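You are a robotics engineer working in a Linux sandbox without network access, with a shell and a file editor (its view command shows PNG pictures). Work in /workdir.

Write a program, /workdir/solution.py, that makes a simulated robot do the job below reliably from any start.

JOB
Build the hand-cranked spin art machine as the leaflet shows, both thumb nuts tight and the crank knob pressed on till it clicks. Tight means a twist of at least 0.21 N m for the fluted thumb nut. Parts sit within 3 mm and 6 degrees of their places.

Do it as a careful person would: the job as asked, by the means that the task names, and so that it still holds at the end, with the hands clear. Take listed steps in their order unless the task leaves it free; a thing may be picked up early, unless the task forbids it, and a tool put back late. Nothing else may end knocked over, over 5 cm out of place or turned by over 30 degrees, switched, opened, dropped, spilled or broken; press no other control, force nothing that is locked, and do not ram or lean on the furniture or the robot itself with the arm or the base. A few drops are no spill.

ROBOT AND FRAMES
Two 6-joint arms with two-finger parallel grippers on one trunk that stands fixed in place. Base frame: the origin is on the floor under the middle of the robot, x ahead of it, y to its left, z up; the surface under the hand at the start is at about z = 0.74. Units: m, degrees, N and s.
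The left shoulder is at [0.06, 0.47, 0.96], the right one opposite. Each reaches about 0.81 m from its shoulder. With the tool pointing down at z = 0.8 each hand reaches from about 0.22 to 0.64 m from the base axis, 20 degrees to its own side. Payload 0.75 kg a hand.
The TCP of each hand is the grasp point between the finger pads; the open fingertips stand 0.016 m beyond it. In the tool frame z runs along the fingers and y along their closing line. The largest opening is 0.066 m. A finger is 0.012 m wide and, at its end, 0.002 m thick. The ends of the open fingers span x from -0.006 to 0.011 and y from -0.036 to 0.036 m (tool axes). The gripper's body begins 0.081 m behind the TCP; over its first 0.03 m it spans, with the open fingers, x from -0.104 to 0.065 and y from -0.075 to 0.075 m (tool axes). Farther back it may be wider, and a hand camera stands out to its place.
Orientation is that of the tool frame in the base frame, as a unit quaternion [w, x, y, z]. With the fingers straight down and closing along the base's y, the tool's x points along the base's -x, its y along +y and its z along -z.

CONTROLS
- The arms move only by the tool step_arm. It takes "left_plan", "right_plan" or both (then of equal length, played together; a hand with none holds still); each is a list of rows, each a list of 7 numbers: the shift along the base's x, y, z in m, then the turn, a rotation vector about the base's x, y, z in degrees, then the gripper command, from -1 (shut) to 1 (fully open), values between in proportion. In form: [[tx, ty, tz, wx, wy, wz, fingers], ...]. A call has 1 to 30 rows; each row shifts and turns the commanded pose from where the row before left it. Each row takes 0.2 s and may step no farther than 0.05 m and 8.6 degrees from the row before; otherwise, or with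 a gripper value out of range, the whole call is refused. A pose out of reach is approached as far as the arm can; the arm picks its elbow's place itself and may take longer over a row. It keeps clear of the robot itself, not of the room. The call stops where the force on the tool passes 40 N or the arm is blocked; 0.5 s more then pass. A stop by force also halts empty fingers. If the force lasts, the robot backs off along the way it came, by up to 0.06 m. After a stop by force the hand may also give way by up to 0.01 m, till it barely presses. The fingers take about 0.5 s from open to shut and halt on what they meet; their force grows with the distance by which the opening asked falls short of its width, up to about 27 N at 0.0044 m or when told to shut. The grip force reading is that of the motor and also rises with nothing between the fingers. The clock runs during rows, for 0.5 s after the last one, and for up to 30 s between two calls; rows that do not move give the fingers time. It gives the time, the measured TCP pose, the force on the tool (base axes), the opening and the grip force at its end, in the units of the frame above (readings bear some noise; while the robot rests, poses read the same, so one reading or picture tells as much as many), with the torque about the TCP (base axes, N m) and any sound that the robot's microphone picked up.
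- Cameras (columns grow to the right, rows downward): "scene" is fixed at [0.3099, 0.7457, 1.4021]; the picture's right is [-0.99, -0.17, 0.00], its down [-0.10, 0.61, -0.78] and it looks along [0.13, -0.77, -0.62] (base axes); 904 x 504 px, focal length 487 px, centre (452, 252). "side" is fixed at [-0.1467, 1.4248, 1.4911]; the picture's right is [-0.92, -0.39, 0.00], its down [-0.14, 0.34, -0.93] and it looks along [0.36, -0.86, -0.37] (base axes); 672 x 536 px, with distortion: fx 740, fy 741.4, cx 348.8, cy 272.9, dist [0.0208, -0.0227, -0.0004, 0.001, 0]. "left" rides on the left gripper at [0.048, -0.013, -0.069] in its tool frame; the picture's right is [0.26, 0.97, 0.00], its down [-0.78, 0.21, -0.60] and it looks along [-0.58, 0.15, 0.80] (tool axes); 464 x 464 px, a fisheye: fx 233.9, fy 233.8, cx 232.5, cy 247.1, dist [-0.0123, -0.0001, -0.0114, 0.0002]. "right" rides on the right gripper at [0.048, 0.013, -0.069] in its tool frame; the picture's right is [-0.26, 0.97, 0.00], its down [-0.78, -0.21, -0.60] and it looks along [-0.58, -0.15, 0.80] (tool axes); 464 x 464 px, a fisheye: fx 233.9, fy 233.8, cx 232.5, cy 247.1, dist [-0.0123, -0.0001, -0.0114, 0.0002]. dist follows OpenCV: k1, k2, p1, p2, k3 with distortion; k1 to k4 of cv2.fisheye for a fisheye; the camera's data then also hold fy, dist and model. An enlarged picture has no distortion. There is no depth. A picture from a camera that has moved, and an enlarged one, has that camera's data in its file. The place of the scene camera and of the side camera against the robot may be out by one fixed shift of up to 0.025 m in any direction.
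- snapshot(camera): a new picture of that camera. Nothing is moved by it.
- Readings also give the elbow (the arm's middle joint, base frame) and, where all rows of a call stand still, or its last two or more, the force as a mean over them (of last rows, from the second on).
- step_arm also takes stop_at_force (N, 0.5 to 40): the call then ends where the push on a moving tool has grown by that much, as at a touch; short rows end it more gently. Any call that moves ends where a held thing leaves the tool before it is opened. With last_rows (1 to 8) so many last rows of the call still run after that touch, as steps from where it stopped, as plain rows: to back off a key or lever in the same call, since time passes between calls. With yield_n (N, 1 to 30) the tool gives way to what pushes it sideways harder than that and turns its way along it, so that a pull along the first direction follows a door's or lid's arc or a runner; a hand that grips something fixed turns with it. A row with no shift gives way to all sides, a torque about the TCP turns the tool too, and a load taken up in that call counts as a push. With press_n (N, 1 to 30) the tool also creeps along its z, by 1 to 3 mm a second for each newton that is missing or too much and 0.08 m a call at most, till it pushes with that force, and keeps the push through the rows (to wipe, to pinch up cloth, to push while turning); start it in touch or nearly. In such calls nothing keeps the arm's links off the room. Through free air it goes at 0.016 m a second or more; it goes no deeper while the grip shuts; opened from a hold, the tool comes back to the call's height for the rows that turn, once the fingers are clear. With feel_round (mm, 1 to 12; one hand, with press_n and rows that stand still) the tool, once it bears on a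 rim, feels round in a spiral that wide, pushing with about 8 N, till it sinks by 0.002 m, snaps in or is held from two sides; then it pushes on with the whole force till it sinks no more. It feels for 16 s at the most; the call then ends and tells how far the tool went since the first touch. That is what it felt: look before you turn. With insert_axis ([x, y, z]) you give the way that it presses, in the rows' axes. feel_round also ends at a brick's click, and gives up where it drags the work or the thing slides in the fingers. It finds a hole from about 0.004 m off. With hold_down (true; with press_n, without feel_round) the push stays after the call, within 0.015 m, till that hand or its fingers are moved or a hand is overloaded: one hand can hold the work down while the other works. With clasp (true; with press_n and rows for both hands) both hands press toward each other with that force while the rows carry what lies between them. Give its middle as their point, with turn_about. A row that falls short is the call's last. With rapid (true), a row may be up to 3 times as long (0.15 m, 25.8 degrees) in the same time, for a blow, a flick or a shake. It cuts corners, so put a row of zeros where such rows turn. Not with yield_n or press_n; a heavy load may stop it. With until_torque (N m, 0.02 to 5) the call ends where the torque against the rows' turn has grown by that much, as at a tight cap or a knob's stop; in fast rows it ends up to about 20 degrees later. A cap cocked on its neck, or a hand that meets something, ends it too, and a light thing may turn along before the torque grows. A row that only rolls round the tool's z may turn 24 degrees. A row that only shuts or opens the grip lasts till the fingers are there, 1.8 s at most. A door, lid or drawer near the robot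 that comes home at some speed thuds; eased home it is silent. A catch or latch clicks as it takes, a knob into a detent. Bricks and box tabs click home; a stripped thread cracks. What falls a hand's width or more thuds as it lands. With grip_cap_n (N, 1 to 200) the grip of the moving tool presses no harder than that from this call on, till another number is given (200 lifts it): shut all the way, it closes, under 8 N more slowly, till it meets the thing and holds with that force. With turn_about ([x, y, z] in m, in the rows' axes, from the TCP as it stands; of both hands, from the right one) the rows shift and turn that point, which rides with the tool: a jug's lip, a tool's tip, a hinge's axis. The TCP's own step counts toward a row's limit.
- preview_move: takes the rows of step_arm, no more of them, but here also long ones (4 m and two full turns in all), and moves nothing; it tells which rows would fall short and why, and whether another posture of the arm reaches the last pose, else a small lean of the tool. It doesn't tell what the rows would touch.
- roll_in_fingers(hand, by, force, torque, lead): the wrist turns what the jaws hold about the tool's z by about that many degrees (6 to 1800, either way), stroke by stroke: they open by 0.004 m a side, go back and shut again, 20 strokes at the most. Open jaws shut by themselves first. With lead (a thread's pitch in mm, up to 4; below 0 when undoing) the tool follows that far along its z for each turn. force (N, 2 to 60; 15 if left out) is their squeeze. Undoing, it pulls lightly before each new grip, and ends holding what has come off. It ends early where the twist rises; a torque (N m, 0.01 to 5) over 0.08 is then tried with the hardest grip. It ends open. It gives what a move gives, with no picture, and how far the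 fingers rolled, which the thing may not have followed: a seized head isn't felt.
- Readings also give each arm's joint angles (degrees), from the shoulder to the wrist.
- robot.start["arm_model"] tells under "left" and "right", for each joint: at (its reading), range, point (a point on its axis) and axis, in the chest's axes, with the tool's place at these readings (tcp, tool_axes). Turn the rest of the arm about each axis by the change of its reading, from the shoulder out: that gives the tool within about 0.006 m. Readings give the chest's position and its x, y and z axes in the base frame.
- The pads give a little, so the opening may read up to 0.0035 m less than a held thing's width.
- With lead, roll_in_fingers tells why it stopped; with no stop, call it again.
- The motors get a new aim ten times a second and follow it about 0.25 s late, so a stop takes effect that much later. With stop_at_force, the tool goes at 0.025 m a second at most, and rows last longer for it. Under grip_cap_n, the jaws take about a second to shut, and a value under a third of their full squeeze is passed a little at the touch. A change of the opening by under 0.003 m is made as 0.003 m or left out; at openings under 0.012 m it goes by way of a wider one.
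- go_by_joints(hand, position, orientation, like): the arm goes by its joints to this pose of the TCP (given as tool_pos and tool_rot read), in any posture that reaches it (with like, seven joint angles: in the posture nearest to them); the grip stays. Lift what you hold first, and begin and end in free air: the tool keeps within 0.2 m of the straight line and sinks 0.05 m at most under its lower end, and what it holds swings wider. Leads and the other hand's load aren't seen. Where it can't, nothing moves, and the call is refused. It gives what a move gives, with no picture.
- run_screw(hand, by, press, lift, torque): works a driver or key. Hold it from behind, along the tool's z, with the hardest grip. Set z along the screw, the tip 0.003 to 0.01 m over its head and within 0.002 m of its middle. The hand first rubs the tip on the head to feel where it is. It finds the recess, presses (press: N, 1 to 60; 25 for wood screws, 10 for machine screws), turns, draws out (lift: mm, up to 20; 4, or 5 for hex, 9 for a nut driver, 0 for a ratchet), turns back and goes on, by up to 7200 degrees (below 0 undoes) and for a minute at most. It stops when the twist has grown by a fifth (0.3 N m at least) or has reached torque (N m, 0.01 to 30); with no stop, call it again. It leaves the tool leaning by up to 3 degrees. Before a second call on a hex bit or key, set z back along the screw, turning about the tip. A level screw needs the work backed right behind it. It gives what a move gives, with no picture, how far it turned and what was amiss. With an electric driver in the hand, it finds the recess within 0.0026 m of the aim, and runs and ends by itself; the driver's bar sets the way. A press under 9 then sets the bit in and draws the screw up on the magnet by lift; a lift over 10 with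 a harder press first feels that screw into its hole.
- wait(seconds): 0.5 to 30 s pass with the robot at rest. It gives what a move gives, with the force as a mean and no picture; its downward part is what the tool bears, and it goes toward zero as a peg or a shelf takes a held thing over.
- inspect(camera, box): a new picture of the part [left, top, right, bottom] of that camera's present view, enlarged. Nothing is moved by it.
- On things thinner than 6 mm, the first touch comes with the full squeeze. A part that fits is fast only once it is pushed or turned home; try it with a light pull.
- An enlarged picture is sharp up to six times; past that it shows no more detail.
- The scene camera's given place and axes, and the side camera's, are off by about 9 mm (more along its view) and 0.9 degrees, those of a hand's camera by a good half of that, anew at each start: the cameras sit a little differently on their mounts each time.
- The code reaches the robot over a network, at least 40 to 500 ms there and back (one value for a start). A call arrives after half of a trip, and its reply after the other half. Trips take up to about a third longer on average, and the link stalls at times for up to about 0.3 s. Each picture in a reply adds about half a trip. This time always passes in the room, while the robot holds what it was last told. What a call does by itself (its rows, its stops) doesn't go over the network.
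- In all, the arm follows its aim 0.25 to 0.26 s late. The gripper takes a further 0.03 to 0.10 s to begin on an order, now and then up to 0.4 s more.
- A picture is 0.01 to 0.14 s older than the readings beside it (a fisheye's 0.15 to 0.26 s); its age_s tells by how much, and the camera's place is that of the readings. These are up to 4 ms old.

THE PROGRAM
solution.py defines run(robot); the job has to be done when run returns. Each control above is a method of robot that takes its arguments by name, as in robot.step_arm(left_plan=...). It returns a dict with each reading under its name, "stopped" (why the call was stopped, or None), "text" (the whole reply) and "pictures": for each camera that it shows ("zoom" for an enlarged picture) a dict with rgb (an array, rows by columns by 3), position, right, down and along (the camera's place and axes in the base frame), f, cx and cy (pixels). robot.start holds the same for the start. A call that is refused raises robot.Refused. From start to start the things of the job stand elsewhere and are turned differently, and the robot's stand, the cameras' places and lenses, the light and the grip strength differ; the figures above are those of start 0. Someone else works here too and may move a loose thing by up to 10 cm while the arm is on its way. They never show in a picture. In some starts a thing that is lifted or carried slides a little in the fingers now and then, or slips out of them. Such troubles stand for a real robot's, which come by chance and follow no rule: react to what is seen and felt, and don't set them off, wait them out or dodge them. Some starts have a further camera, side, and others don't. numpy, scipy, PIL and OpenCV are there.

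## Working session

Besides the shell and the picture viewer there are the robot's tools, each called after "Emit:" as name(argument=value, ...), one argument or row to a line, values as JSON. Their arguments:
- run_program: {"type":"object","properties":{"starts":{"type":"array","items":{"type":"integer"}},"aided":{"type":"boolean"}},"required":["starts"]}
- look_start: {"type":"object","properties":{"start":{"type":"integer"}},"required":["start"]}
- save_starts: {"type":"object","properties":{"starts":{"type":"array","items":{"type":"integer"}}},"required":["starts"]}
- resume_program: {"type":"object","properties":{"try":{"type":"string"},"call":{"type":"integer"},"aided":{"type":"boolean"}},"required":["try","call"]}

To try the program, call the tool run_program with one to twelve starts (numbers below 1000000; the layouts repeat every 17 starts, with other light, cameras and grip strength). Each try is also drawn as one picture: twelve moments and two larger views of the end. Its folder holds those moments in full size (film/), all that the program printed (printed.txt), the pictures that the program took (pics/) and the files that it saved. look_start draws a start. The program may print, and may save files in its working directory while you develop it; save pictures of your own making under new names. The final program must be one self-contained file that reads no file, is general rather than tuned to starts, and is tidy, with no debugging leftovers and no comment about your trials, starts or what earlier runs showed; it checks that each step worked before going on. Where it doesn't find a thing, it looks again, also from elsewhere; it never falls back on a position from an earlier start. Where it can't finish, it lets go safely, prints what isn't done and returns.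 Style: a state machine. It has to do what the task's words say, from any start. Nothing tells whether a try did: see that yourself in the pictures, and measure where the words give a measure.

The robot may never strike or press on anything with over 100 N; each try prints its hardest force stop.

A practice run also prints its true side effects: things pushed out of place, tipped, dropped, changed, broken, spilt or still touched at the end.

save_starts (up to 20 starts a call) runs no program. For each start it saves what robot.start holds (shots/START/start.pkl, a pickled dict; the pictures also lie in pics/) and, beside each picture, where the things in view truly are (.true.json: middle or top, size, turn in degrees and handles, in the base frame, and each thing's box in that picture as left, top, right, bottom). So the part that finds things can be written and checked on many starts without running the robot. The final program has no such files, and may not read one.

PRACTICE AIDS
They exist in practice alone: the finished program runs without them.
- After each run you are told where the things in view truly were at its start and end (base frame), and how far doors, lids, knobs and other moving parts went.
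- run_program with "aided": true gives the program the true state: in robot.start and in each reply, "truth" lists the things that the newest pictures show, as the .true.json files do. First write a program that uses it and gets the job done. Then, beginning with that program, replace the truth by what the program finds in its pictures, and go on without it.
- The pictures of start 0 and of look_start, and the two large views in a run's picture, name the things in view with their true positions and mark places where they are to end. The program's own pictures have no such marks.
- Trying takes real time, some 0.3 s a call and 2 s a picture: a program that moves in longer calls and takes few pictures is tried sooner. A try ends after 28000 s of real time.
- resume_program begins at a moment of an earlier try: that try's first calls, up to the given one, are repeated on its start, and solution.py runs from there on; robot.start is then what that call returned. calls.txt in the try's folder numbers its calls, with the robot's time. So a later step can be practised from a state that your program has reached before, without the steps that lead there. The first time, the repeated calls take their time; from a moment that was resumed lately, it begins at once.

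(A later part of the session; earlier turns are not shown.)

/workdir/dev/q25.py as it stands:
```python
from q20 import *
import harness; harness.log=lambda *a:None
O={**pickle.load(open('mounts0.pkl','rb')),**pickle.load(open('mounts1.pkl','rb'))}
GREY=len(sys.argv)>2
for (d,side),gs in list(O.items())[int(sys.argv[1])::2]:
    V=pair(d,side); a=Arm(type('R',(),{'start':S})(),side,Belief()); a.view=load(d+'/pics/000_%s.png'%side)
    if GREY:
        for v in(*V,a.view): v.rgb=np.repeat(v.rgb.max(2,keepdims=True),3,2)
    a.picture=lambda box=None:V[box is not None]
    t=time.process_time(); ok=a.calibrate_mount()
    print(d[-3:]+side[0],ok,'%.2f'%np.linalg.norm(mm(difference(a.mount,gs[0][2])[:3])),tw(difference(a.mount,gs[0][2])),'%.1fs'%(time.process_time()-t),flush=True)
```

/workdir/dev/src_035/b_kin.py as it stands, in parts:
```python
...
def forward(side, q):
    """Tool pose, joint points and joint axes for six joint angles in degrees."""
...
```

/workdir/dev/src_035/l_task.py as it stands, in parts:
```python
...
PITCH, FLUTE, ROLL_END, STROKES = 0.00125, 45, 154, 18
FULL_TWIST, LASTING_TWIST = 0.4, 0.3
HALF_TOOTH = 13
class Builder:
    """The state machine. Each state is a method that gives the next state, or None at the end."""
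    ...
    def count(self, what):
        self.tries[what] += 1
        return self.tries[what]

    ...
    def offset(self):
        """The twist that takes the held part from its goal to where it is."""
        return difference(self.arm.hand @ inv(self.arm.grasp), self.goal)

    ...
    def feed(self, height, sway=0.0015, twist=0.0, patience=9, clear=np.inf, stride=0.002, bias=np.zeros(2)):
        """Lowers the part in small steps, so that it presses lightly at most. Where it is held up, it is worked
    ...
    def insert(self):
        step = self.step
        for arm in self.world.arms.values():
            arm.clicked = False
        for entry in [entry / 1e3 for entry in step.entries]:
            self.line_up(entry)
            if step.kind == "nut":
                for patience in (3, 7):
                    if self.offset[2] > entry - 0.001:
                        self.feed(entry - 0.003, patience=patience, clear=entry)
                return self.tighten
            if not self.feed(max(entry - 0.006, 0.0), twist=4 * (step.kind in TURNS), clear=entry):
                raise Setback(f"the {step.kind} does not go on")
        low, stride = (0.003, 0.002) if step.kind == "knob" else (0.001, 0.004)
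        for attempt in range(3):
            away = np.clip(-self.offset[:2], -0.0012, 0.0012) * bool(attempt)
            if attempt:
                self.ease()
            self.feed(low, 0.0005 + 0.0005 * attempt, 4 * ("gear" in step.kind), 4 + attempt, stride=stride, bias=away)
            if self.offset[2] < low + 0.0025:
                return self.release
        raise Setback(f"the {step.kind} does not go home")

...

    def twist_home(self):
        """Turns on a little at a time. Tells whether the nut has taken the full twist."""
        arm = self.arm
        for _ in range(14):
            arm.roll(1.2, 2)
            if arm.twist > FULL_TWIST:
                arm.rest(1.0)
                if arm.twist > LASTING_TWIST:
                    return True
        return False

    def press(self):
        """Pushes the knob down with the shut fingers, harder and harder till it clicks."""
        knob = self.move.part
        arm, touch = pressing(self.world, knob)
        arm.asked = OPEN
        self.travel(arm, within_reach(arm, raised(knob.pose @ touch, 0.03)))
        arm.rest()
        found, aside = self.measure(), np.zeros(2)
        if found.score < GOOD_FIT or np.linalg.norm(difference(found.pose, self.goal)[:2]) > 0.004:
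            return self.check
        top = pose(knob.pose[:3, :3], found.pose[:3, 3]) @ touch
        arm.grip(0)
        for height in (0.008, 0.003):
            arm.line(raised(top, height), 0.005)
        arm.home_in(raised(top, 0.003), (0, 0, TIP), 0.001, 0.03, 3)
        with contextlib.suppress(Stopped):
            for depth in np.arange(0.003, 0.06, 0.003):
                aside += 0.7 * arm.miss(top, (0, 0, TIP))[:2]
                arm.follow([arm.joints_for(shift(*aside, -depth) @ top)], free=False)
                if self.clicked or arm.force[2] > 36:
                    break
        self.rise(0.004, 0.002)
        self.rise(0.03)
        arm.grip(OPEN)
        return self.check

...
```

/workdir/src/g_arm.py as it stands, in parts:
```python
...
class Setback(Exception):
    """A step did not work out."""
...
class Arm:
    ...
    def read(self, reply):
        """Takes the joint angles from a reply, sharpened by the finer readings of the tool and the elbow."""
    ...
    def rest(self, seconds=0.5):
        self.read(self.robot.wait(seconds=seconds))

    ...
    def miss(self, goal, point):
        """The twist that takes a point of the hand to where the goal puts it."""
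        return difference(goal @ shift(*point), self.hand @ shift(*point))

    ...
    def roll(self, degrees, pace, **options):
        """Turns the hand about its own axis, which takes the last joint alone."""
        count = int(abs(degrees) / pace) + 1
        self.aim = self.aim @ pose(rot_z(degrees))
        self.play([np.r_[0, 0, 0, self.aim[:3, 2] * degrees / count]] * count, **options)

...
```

```bash
cd /workdir && python3 - <<'EOF'
p='src/l_task.py'; s=open(p).read()
s=s.replace('''                        self.feed(entry - 0.003, patience=patience, clear=entry)
                return self.tighten
''','''                        self.feed(entry - 0.003, patience=patience, clear=entry)
                if self.offset[2] > entry - 0.0003 and self.count("perched") <= 2:
                    raise Setback("the nut does not sink over the tip of its stud")
                return self.tighten
''')
open(p,'w').write(s)
EOF
W=300 python3 dev/lg.py 035_start121 258 330 | head -40; W=220 python3 dev/lg.py 035_start118 849 880 | head -30
```

```text
263 hold True 88 moved(tool) [-0.6 0 -0.9 0 -0.1 0 ] open 18.7
263 CARRY 2 bush
264 INSERT 2 bush
267 hold True 87 moved(tool) [0.4 -0.1 0.5 0 -0.2 0 ] open 18.4
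267 obs l d [0.1 0 -0.3 0 0 0 ] base:93
268 sink to 37.0 [-0.8 1.1 35.4 0.3 0.1 0.2]
270 home 0.8 in 2 [0.6 -0.1 -0.7 0.2 -0.2 0.1]
280 feed to 27.0 False (-0.1 -0.1|33.1)(0.1 -0.3|32.9)(-0.0 -0.3|33.0)(-0.1 -0.1|33.0)(0.1 -0.2|32.9)(0.2 -0.4|32.6)(0.4 -0.4|32.8)(0.3 -0.4|32.8)(0.5 -0.5|32.7)(0.6 -0.6|32.5) [0.9 1.1 -0.3] F [3.4 -5.3 7.1]
280 SETBACK the bush does not go on
280 RECOVER 2 bush
281 CARRY 2 bush
282 INSERT 2 bush
285 hold True 87 moved(tool) [0.6 0 -0.2 -0.1 5.5 0.1] open 18.4
285 obs l d [0. 0 -0.2 0 0 0. ] base:92
286 sink to 41.0 [-1.3 0.2 36.4 0.2 0.3 -0.1]
287 home 0.3 in 1 [-0.3 0.1 0 0.2 -0.2 0 ]
300 feed to 27.0 True (-0.6 0.6|34.4)(-0.0 -0.5|34.1)(-0.0 -0.3|33.0)(0.0 -0.2|33.0)(-0.4 0.4|31.6)(-0.5 0.4|31.5)(-0.3 -0.2|30.2)(-0.6 -0.1|29.7)(-0.2 -0.0|29.2)(-0.2 -0.0|29.0)(-0.2 -0.1|28.7)(0.0 -0.1|28.1)(0.0 -0.1|27.9) [-1.1 -1.1 -0.1] F [1.1 -2.2 3. ]
329 feed to 1.0 True (-0.0 -0.1|26.5)(0.1 0.1|24.8)(-0.0 0.0|24.3)(-0.0 0.1|24.0)(0.1 0.0|23.7)(-0.1 -0.2|22.4)(-0.1 -0.1|22.1)(-0.1 -0.2|21.0)(-0.2 -0.2|20.8)(-0.3 0.0|18.5)(-0.2 -0.1|16.9)(-0.1 -0.0|15.3)(-0.1 -0.1|13.6)(-0.0 0.2|12.1)(-0.1 -0.0|11.6)(0.1 0.0|10.0)(-0.1 0.2|8.2)(0.0 0.1|7.8)(-0.1 
329 RELEASE 2 bush
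849 obs l d [0.8 -0.3 0.3 0 0 0 ] base:84 bridge:78
849 alone nut 70 [0.2 0.1 0.5 0.7 -1.4 -10.1]
849 alone nut 72 [0.2 -0.6 -4.3 0.1 -0.8 -13.1]
849 CHOOSE 11 teal bottle
849 plan 2.3 right teal bottle [321.8 -427.8] lean 4 spot [315.3 -8.5] tilt 0 cpu 2.1
849 APPROACH 11 teal bottle
853 obs r d [-0.2 -0.4 0 -0.1 0.1 0 ] cradle:98 canvas:100 teal bottle:94
854 obs r d [0. -0.1 -0.1 0 0. 0 ] teal bottle:95
854 plan 2.0 right teal bottle [321.8 -427.6] lean 4 spot [315.2 -8.5] tilt 0 cpu 1.1
854 TAKE 11 teal bottle
858 obs r d [-0.1 -0.2 0 0 0 0 ] teal bottle:81
863 SETBACK the teal bottle has slipped
863 RECOVER 11 teal bottle
865 CHOOSE 11 teal bottle
865 SEARCH 11 teal bottle
868 obs r d [-0.1 -0.1 0.3 0.1 0 0. ] cradle:84 pink bottle:90 canvas:100
868 obs r d [0. 0 0.1 0 0 0 ] teal bottle:91
868 found [('teal bottle', 91, (325, -421, 784), 0)] missing [] truth []
868 CHOOSE 11 teal bottle
868 plan 2.3 right teal bottle [324.9 -420.7] lean 4 spot [315.3 -8.5] tilt 0 cpu 1.1
868 APPROACH 11 teal bottle
871 obs r d [0. 0 0. 0 0. 0.] ~base:0
871 obs r d [0 -0.1 0 0 0 0. ] ~cradle:0 pink bottle:98 ~canvas:100 teal bottle:85
872 obs r d [0 0 0 0. 0 0.] teal bottle:93
872 plan 2.1 right teal bottle [324.4 -420.8] lean 4 spot [315.3 -8.5] tilt 0 cpu 1.1
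872 TAKE 11 teal bottle
876 obs r d [-0.1 0 0 0 0 0 ] teal bottle:80
```

```bash
cd /workdir && cat src/i_world.py
```

```text
from h_find import *


# ---------------------------------------------------------------- what is known of the things on the table

KIT = {**dict.fromkeys(KEY_COLOURS, 1), "bush": 3, "pillar": 2, "nut": 2}
SMALL = ("bush", "pillar", "nut", "knob", "crank arm", "spindle gear")
LOPSIDED = ("bridge", "knob", "crank arm")
DECK = Shape([Solid(None, block(770, 833, 356, 1220))])
LEAFLET_STAND = Shape([Solid(None, block(0, 3, 480, 260, (0, 135)))])
TABLE_LOW, TABLE_HIGH = np.array([-0.25, -0.7]), np.array([0.5, 0.7])


def on_table(thing):
    """How far off a part may be that was found on the table, or propped on something."""
    wide = 3 + 50 * thing.shape.radius
    if thing.propped:
        return spread(wide, 8)
    return spread([wide, wide, 0.3], [0.3, 0.3, {"nut": 15, "spindle gear": 10}.get(thing.kind, 4 if wide > 6 else 8)])


def refit(views, camera, thing, others, root, rounds=4):
    """Fits a loose part; a nut with its flutes turned several ways, since they easily lock out of step. Gives the score."""
    tries = [Thing(thing.kind, thing.pose @ pose(rot_z(angle))) for angle in ((0, -15, 15) if thing.kind == "nut" else (0,))]
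    scores = [fit_alone(views, camera, again, others, root, rounds).overall for again in tries]
    thing.pose = tries[np.argmax(scores)].pose
    return max(scores)


class World:
    def __init__(self, robot):
        self.belief = Belief()
        self.arms = {side: Arm(robot, side, self.belief) for side in SIDES}
        self.things = [Thing("deck", shift(), DECK)]
        self.base = self.leaflet = None
        self.fallen, self.setbacks, self.shunned = set(), 0, []

    @property
    def certain(self):
        return [thing for thing in self.things if not thing.doubted]

    def scene(self, arm):
        return self.certain + arm.own_things()

    def first(self, kind):
        """The thing of a kind; if there are several, one that is seated."""
        return min((thing for thing in self.things if thing.kind == kind), key=lambda thing: thing.seat is None)

    def loose(self, kind):
        return [thing for thing in self.things if thing.kind == kind and thing.seat is None and not thing.doubted]

    def missing(self):
        kinds = [thing.kind for thing in self.certain]
        kinds += [arm.held.kind for arm in self.arms.values() if arm.held]
        return [kind for kind, count in KIT.items() if kinds.count(kind) < count]

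    def distrust(self):
        """A part that is not to be found may have been taken for another."""
        for kind in SMALL:
            kin = sorted((thing for thing in self.certain if thing.kind == kind), key=lambda thing: (thing.seat is None, -thing.score))
            for rank, thing in enumerate(kin):
                thing.doubted = thing.seat is None and (rank >= KIT[kind] or thing.score < 0.8)

    def add(self, thing, root):
        self.things.append(thing)
        self.belief.reset(thing, root)

    def observe(self, arm, views, subjects):
        """Learns from a fit of the subjects and gives those that fit. What is seated rides with the base."""
        seen = self.belief.observe(arm, views, subjects, self.certain) if subjects else []
        for thing in self.things:
            if thing.seat is not None and thing in seen:
                thing.seat = inv(self.base.pose) @ thing.pose
            elif thing.seat is not None:
                thing.pose = self.base.pose @ thing.seat
        return seen

    def look(self, arm):
        """Takes a picture, learns from the loose things in it and doubts those that it should show but doesn't."""
        view = arm.picture()
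        near = [thing for thing in self.certain if thing.seat is None and view.shows(arm.pixels(thing.points)).mean() > 0.25
                and np.linalg.norm(thing.middle - arm.camera[:3, 3]) < 0.38 + thing.shape.radius]
        seen = self.observe(arm, [view], [thing for thing in near if thing is self.base])
        parts = [thing for thing in near if thing.kind in KIT]
        seen += self.observe(arm, [view], parts)
        for thing in parts:
            if thing not in seen:
                again = Thing(thing.kind, thing.pose)
                others = [other for other in self.scene(arm) if other is not thing]
                fit = fit_alone([view], arm.camera, again, others, on_table(thing))
                if fit.count[0] >= 20 and fit.overall > GOOD_FIT + 0.1:
                    thing.pose = again.pose
                    self.belief.reset(thing, on_table(thing) / 2)
                thing.doubted = fit.count[0] >= 20 and fit.overall < GOOD_FIT - 0.1
        return seen

    def confirm(self, arm, part, points):
        """Takes a close look at these points of a loose part. Tells whether it is there, and learns how it lies."""
        views = [arm.view, arm.close_up(points)]
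        others = [thing for thing in self.scene(arm) if thing is not part]
        if part.kind in LOPSIDED:
            about = part.middle if part.kind != "bridge" else part.pose[:3, 3]
            tries = [Thing(part.kind, swung(part.pose, angle, about)) for angle in (0, 180)]
            scores = [fit_alone(views, arm.camera, thing, others, on_table(part)).overall for thing in tries]
            if scores[1] > max(scores[0] + 0.03, GOOD_FIT):
                part.pose, part.doubted = tries[1].pose, False
                self.belief.reset(part, on_table(part) / 2)
        near, far = Thing(part.kind, part.pose), Thing(part.kind, part.pose)
        stays = fit_alone(views, arm.camera, near, others, on_table(part) / 4).overall
        if refit(views, arm.camera, far, others, on_table(part)) > max(stays + 0.05, GOOD_FIT):
            part.pose, part.doubted = far.pose, False
            self.belief.reset(part, on_table(part) / 2)
        part.doubted = part.doubted or not self.observe(arm, views, [part])
        if part.kind == "canvas" and not part.doubted:
            self.find_face(arm, part)
        return not part.doubted

    def find_face(self, arm, canvas):
        """The back of the canvas has a wooden rim. Turns the canvas's pose over if it shows the wrong face."""
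        facing = unit(arm.camera[:3, 3] - canvas.middle) @ canvas.pose[:3, 2]
        rim = [(x, y, 0.016 * (facing > 0)) for x in np.linspace(-0.045, 0.045, 10) for y in (-0.0205, 0.0205)]
        pixels = arm.pixels(apply(canvas.pose, np.array(rim)))
        hue, sat, _ = hue_sat_value(arm.view.sample(pixels[None]))
        wooden = np.mean((sat > 0.2) & (np.abs(hue - 40) < 20))
        if abs(facing) > 0.4 and (wooden > 0.3 if facing > 0 else wooden < 0.1):
            canvas.pose = canvas.pose @ pose(rot([np.pi, 0, 0]), (0, 0, 0.016))
            self.belief.reset(canvas, on_table(canvas) / 2)

    def find_square(self, arm, gear):
        """Finds how the square end of a gear's shaft is turned. Tells whether that worked."""
        tries = [Thing("square", gear.pose @ pose(rot_z(angle)), SQUARES[gear.kind]) for angle in range(0, 90, 15)]
        view, others = arm.close_up(tries[0].points), [thing for thing in self.scene(arm) if thing is not gear]
        others.append(Thing(gear.kind, gear.pose, UNDER_SQUARES[gear.kind]))
        fit = max((fit_alone([view], arm.camera, thing, others, spread(1, [0.3, 0.3, 6])) for thing in tries),
                  key=lambda fit: fit.overall)
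        gear.square = yaw(inv(gear.pose) @ fit.subjects[0].pose)
        return fit.overall > 0.45

    def find_turn(self, arm, wheel, rider, angles):
        """Finds how far a seated part has turned with what rides on it. Tells whether that worked."""
        view, axis, fits = arm.close_up(np.vstack([wheel.points, rider.points])), wheel.pose[:3, 3], []
        others = [thing for thing in self.scene(arm) if thing not in (wheel, rider)]
        root = np.vstack([np.zeros((6, 6)), *(lever(thing.pose[:3, 3] - axis) @ spread(0.8, [0.3, 0.3, 6]) for thing in (wheel, rider))])
        for angle in angles:
            pair = [Thing(thing.kind, swung(thing.pose, angle, axis)) for thing in (wheel, rider)]
            fits.append(Fit([view], arm.camera, pair, pair + others, root, 5))
        best = max(fits, key=lambda fit: fit.overall)
        for thing, found in zip((wheel, rider), best.subjects) if best.overall > GOOD_FIT else ():
            thing.pose, thing.seat, thing.doubted = found.pose, inv(self.base.pose) @ found.pose, False
        return best.overall > GOOD_FIT

    def check_hold(self, arm, views):
        """Measures how the part sits in the fingers. Tells whether that worked."""
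        hand, part, things = arm.hand, arm.held, self.scene(arm)
        axes = np.kron(np.eye(2), hand[:3, :3])
        axes[:3, 3:] = np.cross(hand[:3, :3].T, part.pose[:3, 3] - apply(hand, PAD)).T
        near, wide = axes @ spread([2, 0.7, 2], [1.5, 3, 2.5]), axes @ spread([4, 1, 4], [3, 9, 6])
        slides = [sign * 1.4 * wide[:, k] for k in (4, 0, 2) for sign in (-1, 1)]
        best, part.score, lead = None, 0.0, 0.0
        for trial, (root, slide) in enumerate([(near / 4, 0), (near, 0), (wide, 0), *((wide, slide) for slide in slides)]):
            again = Thing(part.kind, twisted(part.pose, np.zeros(6) + slide))
            score = fit_alone(views, arm.camera, again, [t for t in things if t is not part], root, 5).overall
            merit = score - 0.015 * np.sum(np.linalg.solve(wide, difference(again.pose, part.pose)) ** 2)
            if merit > lead + 0.04:
                best, part.score, lead = again, score, merit
            if trial and lead > 0.78:
                break
        if part.score > GOOD_FIT:
            arm.grasp = inv(best.pose) @ hand
        return part.score > GOOD_FIT

    def settle(self):
        """After a touch the base may have shifted, and what is seated with it."""
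        self.belief.loosen(self.base, spread([0.7, 0.7, 0], [0, 0, 0.2]))
        for thing in self.certain:
            if thing.seat is not None:
                self.belief.tie(thing, self.base, spread(0.5, [0.3, 0.3, 0.2 if thing.kind == "bridge" else 4]))

    def find_base(self, arm):
        view = arm.picture()
        root = np.hstack([np.vstack([spread(3, 2.5), np.zeros((6, 6))]),
                          np.vstack([np.zeros((6, 6)), spread([6, 6, 0.3], [0.1, 0.1, 3])])])
        for at in Scan(view, arm.camera, self.scene(arm)).bases():
            base = Thing("base", at)
            if Fit([view], arm.camera, [base], self.things + [base], root, 6, riders=arm.own_things()).overall > 0.6:
                self.base = base
                self.add(base, spread([15, 15, 0.3], [0.1, 0.1, 3]))
                return bool(self.observe(arm, [view], [base]))
        return False

    def find_leaflet(self, arm):
        """The leaflet stands somewhere behind the base. It is in the way, and its drawings are not parts."""
        tries = [Thing("leaflet", pose(rot_z(-90), self.base.pose[:3, 3] + (0.235, y, 0))) for y in np.arange(-0.3, 0.31, 0.06)]
        fits = [fit_alone([arm.view], arm.camera, thing, self.scene(arm), spread([25, 25, 0.5], [0.5, 0.5, 5]), 5)
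                for thing in tries]
        best = max(fits, key=lambda fit: fit.overall * (fit.count[0] > 80))
        if best.overall > 0.82 and best.count[0] > 80:
            self.leaflet = best.subjects[0]
            stand = Thing("stand", self.leaflet.pose, LEAFLET_STAND)
            self.things = [thing for thing in self.things if thing.kind not in KIT
                           or LEAFLET_STAND.distance(apply(inv(stand.pose), thing.middle[None]) * [1, 1, 0])[0] > 0]
            self.things += [self.leaflet, stand]

    def discover(self, arm, kinds):
        """Searches the newest picture for parts of these kinds, the large ones first. Gives those found."""
        if {"nut", "knob", "pillar"} & set(kinds):
            kinds = {"nut", "knob", "pillar", *kinds}
        found, close_ups = [], []
        for small in (False, True):
            group = [kind for kind in KIT if kind in kinds and (kind in SMALL) == small]
            scan = Scan(arm.view, arm.camera, self.scene(arm)) if group else None
            offers = [self.examine(arm, scan, guesses, close_ups)
                      for kind in group for guesses in scan.candidates(kind, kind in self.fallen)]
            for thing in sorted(filter(None, offers), key=lambda thing: -thing.score):
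                rivals = [other for other in self.certain if overlapping(thing, other)]
                if (thing.kind in self.missing() or thing.kind not in self.fallen) and \
                        all(other.kind in KIT and other.seat is None and other.score < thing.score - 0.1 for other in rivals):
                    self.things = [other for other in self.things if other not in rivals]
                    self.add(thing, on_table(thing))
                    found.append(thing)
        if found:
            self.observe(arm, [arm.view, *close_ups], found)
            self.things = [thing for thing in self.things if thing not in found or thing.score > GOOD_FIT - 0.1]
        missing = self.missing()
        self.things = [thing for thing in self.things if not thing.doubted or thing.kind in missing]
        return found

    def examine(self, arm, scan, guesses, close_ups):
        """The best of some guesses at a thing, if its edges are where they should be."""
        things, offers = self.scene(arm), []
        for thing in guesses:
            fallen, place = thing.kind in self.fallen, (thing.middle - self.base.pose[:3, 3])[:2]
            if scan.in_sight(thing) < (0.5 if fallen else 0.75) or (place < TABLE_LOW).any() or (place > TABLE_HIGH).any():
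                continue
            if fallen and not thing.propped:
                guesses.append(copy.copy(thing))
                guesses[-1].propped = True
            thing.score = refit([arm.view], arm.camera, thing, things, on_table(thing), 4 + 2 * thing.propped)
            if thing.kind in SMALL and thing.score > 0.5:
                inside = apply(inv(arm.camera), thing.points)
                if not any(view.shows(view.project(inside)).all() for view in close_ups):
                    close_ups.append(arm.close_up(thing.points))
                view = max(close_ups, key=lambda view: view.shows(view.project(inside)).mean())
                thing.score = refit([view], arm.camera, thing, things, on_table(thing) / 2)
            thing.score -= 0.08 * thing.propped
            colour = KEY_COLOURS[thing.kind]
            faint = colour == "white" or colour == "steel" and tilt(thing.pose) > 10
            least = GOOD_FIT if not faint else 0.7 if colour == "steel" or fallen and thing.kind == "bridge" else 0.82
            if thing.score > least and thing.points[:, 2].min() > TABLE_Z - 0.005 and (colour != "white" or scan.stands_out(thing)):
                offers.append(thing)
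        return max(offers, key=lambda thing: thing.score, default=None)


def overlapping(a, b):
    if np.linalg.norm(a.middle - b.middle) > a.shape.radius + b.shape.radius:
        return False
    depth = -0.004 if a.propped else -0.001
    return any(np.mean(one.shape.distance(apply(inv(one.pose), other.points)) < depth) > 0.08
               or one.shape.distance(apply(inv(one.pose), other.middle[None]))[0] < depth for one, other in ((a, b), (b, a))) \
        or np.linalg.norm(a.middle - b.middle) < 0.008 + 0.3 * min(a.shape.radius, b.shape.radius) * (a.kind == b.kind)
```

```bash
cd /workdir && grep -n "TIGHTEN\|twisted\|roll 1 " runs/035_start124/log.txt | head -24 | cut -c1-100; cat > dev/undo.py <<'EOF'
def _let_go(self,f=Builder.let_go):
    arm=self.arm
    if self.tight:
        for k in range(30):
            arm.roll(-0.6,2); z=forward(arm.side,arm.q)[0][:3,2]
            log('UNDO',k,'rolled %.2f twist %.3f kin %.3f open %.1f'%(arm.rolled,arm.twist,-arm.moment@z,arm.opening*1e3))
        raise RuntimeError('end of test')
    f(self)
Builder.let_go=_let_go
_r=Arm.roll
def _roll(a,d,*x,f=_r,**k):
    f(a,d,*x,**k)
    if d>0: log('    kin %.3f'%(-a.moment@forward(a.side,a.q)[0][:3,2]))
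Arm.roll=_roll
EOF
N=$(grep -m1 TIGHTEN runs/035_start124/log.txt | cut -d' ' -f1); echo $N; ls runs/035_start124/ck/$N.pkl; echo "{\"setbacks\":9,\"searches\":4,\"resume\":{\"124\":[\"035_start124\",$N]},\"exec\":\"exec(open('/workdir/dev/undo.py').read(),globals())\"}" > dev/ctl.json; cat dev/ctl.json; sed -n "${N}p" runs/035_start124/calls.txt
```

```text
318:572 642s TIGHTEN 9 nut
333:613 723s   roll 1 -> -25.2 twist 0.00 open 28.0 [-4.9 -4.8 10.3]
334:614 724s   roll 1 -> -25.1 twist 0.19 open 28.0 [-4.9 -4.8 10.3]
335:615 725s   roll 1 -> -25.0 twist 0.33 open 28.0 [-4.9 -4.7 10.3]
336:616 726s   roll 1 -> -23.8 twist 0.41 open 28.0 [-4.8 -4.7 10.3]
337:617 727s   twisted True 0.31
340:624 734s   roll 1 -> -155.9 twist 0.20 open 28.3 [-0.7 -0.4 10.2]
341:625 735s   roll 1 -> -155.7 twist 0.35 open 28.3 [-0.8 -0.5 10.2]
342:626 736s   roll 1 -> -154.5 twist 0.42 open 28.3 [-0.8 -0.5 10.2]
343:627 737s   twisted True 0.31
387:693 818s TIGHTEN 10 nut
403:737 904s   roll 1 -> -57.4 twist -0.14 open 27.8 [-3.3 -0.5  9.5]
404:738 905s   roll 1 -> -57.3 twist 0.01 open 27.8 [-3.3 -0.5  9.4]
405:739 906s   roll 1 -> -57.3 twist 0.26 open 27.8 [-3.3 -0.5  9.4]
406:740 906s   roll 1 -> -56.8 twist 0.38 open 27.8 [-3.3 -0.6  9.4]
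407:741 907s   roll 1 -> -55.8 twist 0.38 open 27.8 [-3.3 -0.5  9.4]
408:742 908s   roll 1 -> -54.9 twist 0.40 open 27.8 [-3.4 -0.5  9.5]
409:743 909s   roll 1 -> -53.6 twist 0.43 open 27.8 [-3.3 -0.4  9.4]
410:744 910s   twisted True 0.37
413:750 916s   roll 1 -> -140.5 twist 0.21 open 28.0 [-1.3 -1.1 10. ]
414:751 917s   roll 1 -> -140.4 twist 0.38 open 28.0 [-1.2 -1.2 10. ]
415:752 918s   roll 1 -> -140.2 twist 0.52 open 28.0 [-1.3 -1.1 10. ]
416:753 920s   twisted True 0.49
572
runs/035_start124/ck/572.pkl
{"setbacks":9,"searches":4,"resume":{"124":["035_start124",572]},"exec":"exec(open('/workdir/dev/undo.py').read(),globals())"}
572 641.5 s step_arm
```

Emit:
resume_program(
  try="035_start124",
  call=572,
)

```text
start 124: the program ran to its end; ended at 763 s after 86 calls; force stops 0; side effects: sa nut0 is still touched; picture: runs/036_start124/film.png
truly, at the start (base frame, m): spin art base middle [0.474, -0.011, 0.777], turned -88.0 degrees; brass bush middle [0.355, 0.011, 0.744], turned 89.0 degrees; brass bush middle [0.392, 0.236, 0.744], turned -23.0 degrees; brass bush middle [0.348, -0.183, 0.744], turned -167.0 degrees; crank gear middle [0.618, -0.28, 0.767], turned -74.0 degrees; double gear middle [0.48, -0.498, 0.755], turned 85.0 degrees; spindle gear middle [0.376, -0.505, 0.775], turned -138.0 degrees; spacer pillar middle [0.288, -0.286, 0.76], turned 117.0 degrees; spacer pillar middle [0.309, 0.02, 0.76], turned -116.0 degrees; bridge bar middle [0.606, -0.009, 0.75], turned -90.0 degrees; spin paint bottle middle [0.602, -0.424, 0.784], turned 25.0 degrees; spin paint bottle middle [0.341, -0.275, 0.784], turned 103.0 degrees; splash bowl middle [0.407, 0.383, 0.766], turned -73.0 degrees; canvas cradle middle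 [0.468, -0.267, 0.752], turned 3.0 degrees; mini canvas middle [0.37, -0.362, 0.748], turned 11.0 degrees; guard ring middle [0.715, 0.391, 0.748], turned 94.0 degrees
truly, at the end (base frame, m): spin art base middle [0.473, -0.012, 0.777], turned -89.0 degrees; brass bush middle [0.475, -0.096, 0.761], turned 106.0 degrees; brass bush middle [0.473, -0.024, 0.761], turned -96.0 degrees; brass bush middle [0.472, 0.045, 0.761], turned -22.0 degrees; crank gear middle [0.475, -0.097, 0.792], turned 3.0 degrees; double gear middle [0.473, -0.023, 0.78], turned -173.0 degrees; spindle gear middle [0.471, 0.044, 0.8], turned 180.0 degrees; spacer pillar middle [0.469, 0.146, 0.777], turned -125.0 degrees; spacer pillar middle [0.477, -0.17, 0.777], turned -160.0 degrees; bridge bar middle [0.472, -0.011, 0.808], turned -88.0 degrees; spin paint bottle middle [0.602, -0.424, 0.784], turned 25.0 degrees; spin paint bottle middle [0.341, -0.275, 0.784], turned 103.0 degrees; splash bowl middle [0.407, 0.383, 0.766], turned -73.0 degrees; canvas cradle middle [0.468, -0.267, 0.752], turned 3.0 degrees; mini canvas middle [0.37, -0.362, 0.748], turned 11.0 degrees; guard ring middle [0.715, 0.391, 0.748], turned 94.0 degrees
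The nut holds a twist of 0.35 N m.
```

```bash
cd /workdir && grep -A200 "roll 1 " runs/036_start124/log.txt | cut -c1-110 | head -70
```

```text
615 726s   roll 1 -> -25.3 twist -0.03 open 28.0 [-4.  -3.5 10.3]
615 726s     kin -0.038
616 727s   roll 1 -> -25.3 twist 0.15 open 28.0 [-3.9 -3.5 10.4]
616 727s     kin 0.147
617 728s   roll 1 -> -25.3 twist 0.26 open 28.0 [-3.9 -3.6 10.4]
617 728s     kin 0.259
618 729s   roll 1 -> -24.7 twist 0.43 open 28.0 [-4.  -3.6 10.4]
618 729s     kin 0.419
619 730s   twisted True 0.33
621 732s   aim right
624 736s   home 1.3 in 2 [-0.2 -0.2  1.6  0.3 -0.9  0. ]
626 738s   roll 1 -> -156.2 twist 0.12 open 28.3 [-0.6 -0.6 10.4]
626 738s     kin 0.112
627 739s   roll 1 -> -156.1 twist 0.41 open 28.3 [-0.7 -0.7 10.4]
627 739s     kin 0.414
628 740s   twisted True 0.35
629 741s UNDO 0 rolled -155.78 twist 0.242 kin 0.238 open 28.3
630 742s UNDO 1 rolled -155.68 twist 0.165 kin 0.162 open 28.3
631 742s UNDO 2 rolled -155.68 twist 0.045 kin 0.042 open 28.3
632 743s UNDO 3 rolled -155.68 twist -0.097 kin -0.094 open 28.3
633 744s UNDO 4 rolled -155.77 twist -0.114 kin -0.110 open 28.3
634 745s UNDO 5 rolled -155.95 twist -0.144 kin -0.139 open 28.3
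635 746s UNDO 6 rolled -156.92 twist -0.148 kin -0.137 open 28.0
636 746s UNDO 7 rolled -157.10 twist -0.173 kin -0.167 open 28.0
637 747s UNDO 8 rolled -157.99 twist -0.167 kin -0.156 open 28.0
638 748s UNDO 9 rolled -158.21 twist -0.186 kin -0.174 open 28.0
639 748s UNDO 10 rolled -158.77 twist -0.180 kin -0.171 open 28.0
640 749s UNDO 11 rolled -159.28 twist -0.259 kin -0.249 open 28.0
641 750s UNDO 12 rolled -159.77 twist -0.316 kin -0.316 open 28.0
642 751s UNDO 13 rolled -160.09 twist -0.351 kin -0.347 open 28.0
643 752s UNDO 14 rolled -160.98 twist -0.262 kin -0.254 open 27.8
644 752s UNDO 15 rolled -161.32 twist -0.341 kin -0.350 open 27.8
645 753s UNDO 16 rolled -161.99 twist -0.258 kin -0.245 open 27.8
646 754s UNDO 17 rolled -162.29 twist -0.334 kin -0.346 open 27.8
647 755s UNDO 18 rolled -163.16 twist -0.381 kin -0.378 open 27.8
648 755s UNDO 19 rolled -163.48 twist -0.380 kin -0.375 open 27.8
649 756s UNDO 20 rolled -164.28 twist -0.331 kin -0.328 open 27.8
650 757s UNDO 21 rolled -164.94 twist -0.252 kin -0.258 open 27.8
651 758s UNDO 22 rolled -165.28 twist -0.329 kin -0.330 open 27.8
652 758s UNDO 23 rolled -166.00 twist -0.338 kin -0.353 open 27.8
653 759s UNDO 24 rolled -167.38 twist -0.199 kin -0.190 open 27.8
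654 760s UNDO 25 rolled -167.98 twist -0.242 kin -0.238 open 27.8
655 761s UNDO 26 rolled -168.20 twist -0.270 kin -0.274 open 27.8
656 762s UNDO 27 rolled -169.00 twist -0.285 kin -0.284 open 27.8
657 762s UNDO 28 rolled -169.61 twist -0.297 kin -0.313 open 27.8
658 763s UNDO 29 rolled -170.47 twist -0.230 kin -0.233 open 27.8
658 763s CRASH Traceback (most recent call last):
  File "/workdir/dev/harness.py", line 126, in run
    try: state=state()
               ~~~~~^^
  File "/workdir/src/l_task.py", line 503, in tighten
    self.let_go()
    ~~~~~~~~~~~^^
  File "<string>", line 7, in _let_go
RuntimeError: end of test

658 763s END done 9 real 343 cpu 1 rss 99
```

```bash
cd /workdir && python3 - <<'EOF'
p='src/l_task.py'; s=open(p).read()
s=s.replace("FULL_TWIST, LASTING_TWIST = 0.4, 0.3","FULL_TWIST, LEAST_TWIST = 0.4, 0.34")
a=s.index('    def twist_home'); b=s.index('    def press(self)')
s=s[:a]+'''    def twist_home(self):
        """Turns on a little at a time. Tells whether the nut has taken the full twist and keeps most of it at rest.
        A weak grip slips before that, so a little less is asked after each miss."""
        arm, wanted = self.arm, max(FULL_TWIST - 0.02 * self.tries["twist"], LEAST_TWIST)
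        for _ in range(14):
            arm.roll(1.2, 2)
            if arm.twist > wanted:
                arm.rest(1.0)
                if arm.twist > 0.75 * wanted:
                    return True
        self.count("twist")
        return False

'''+s[b:]
open(p,'w').write(s)
EOF
echo '{"setbacks":9,"searches":4}' > dev/ctl.json; cp -r src dev/src_037; sh dev/usedev.sh
cd dev && python3 q25.py 0 2>&1 | head -3
```

```text
t61l True 0.08 [ 0.  -0.1  0.  -0.  -0.  -0. ] 3.0s
t69l True 0.11 [ 0.  -0.1  0.1 -0.  -0.  -0. ] 2.7s
t71l True 0.04 [-0.  0. -0.  0.  0.  0.] 2.9s
```

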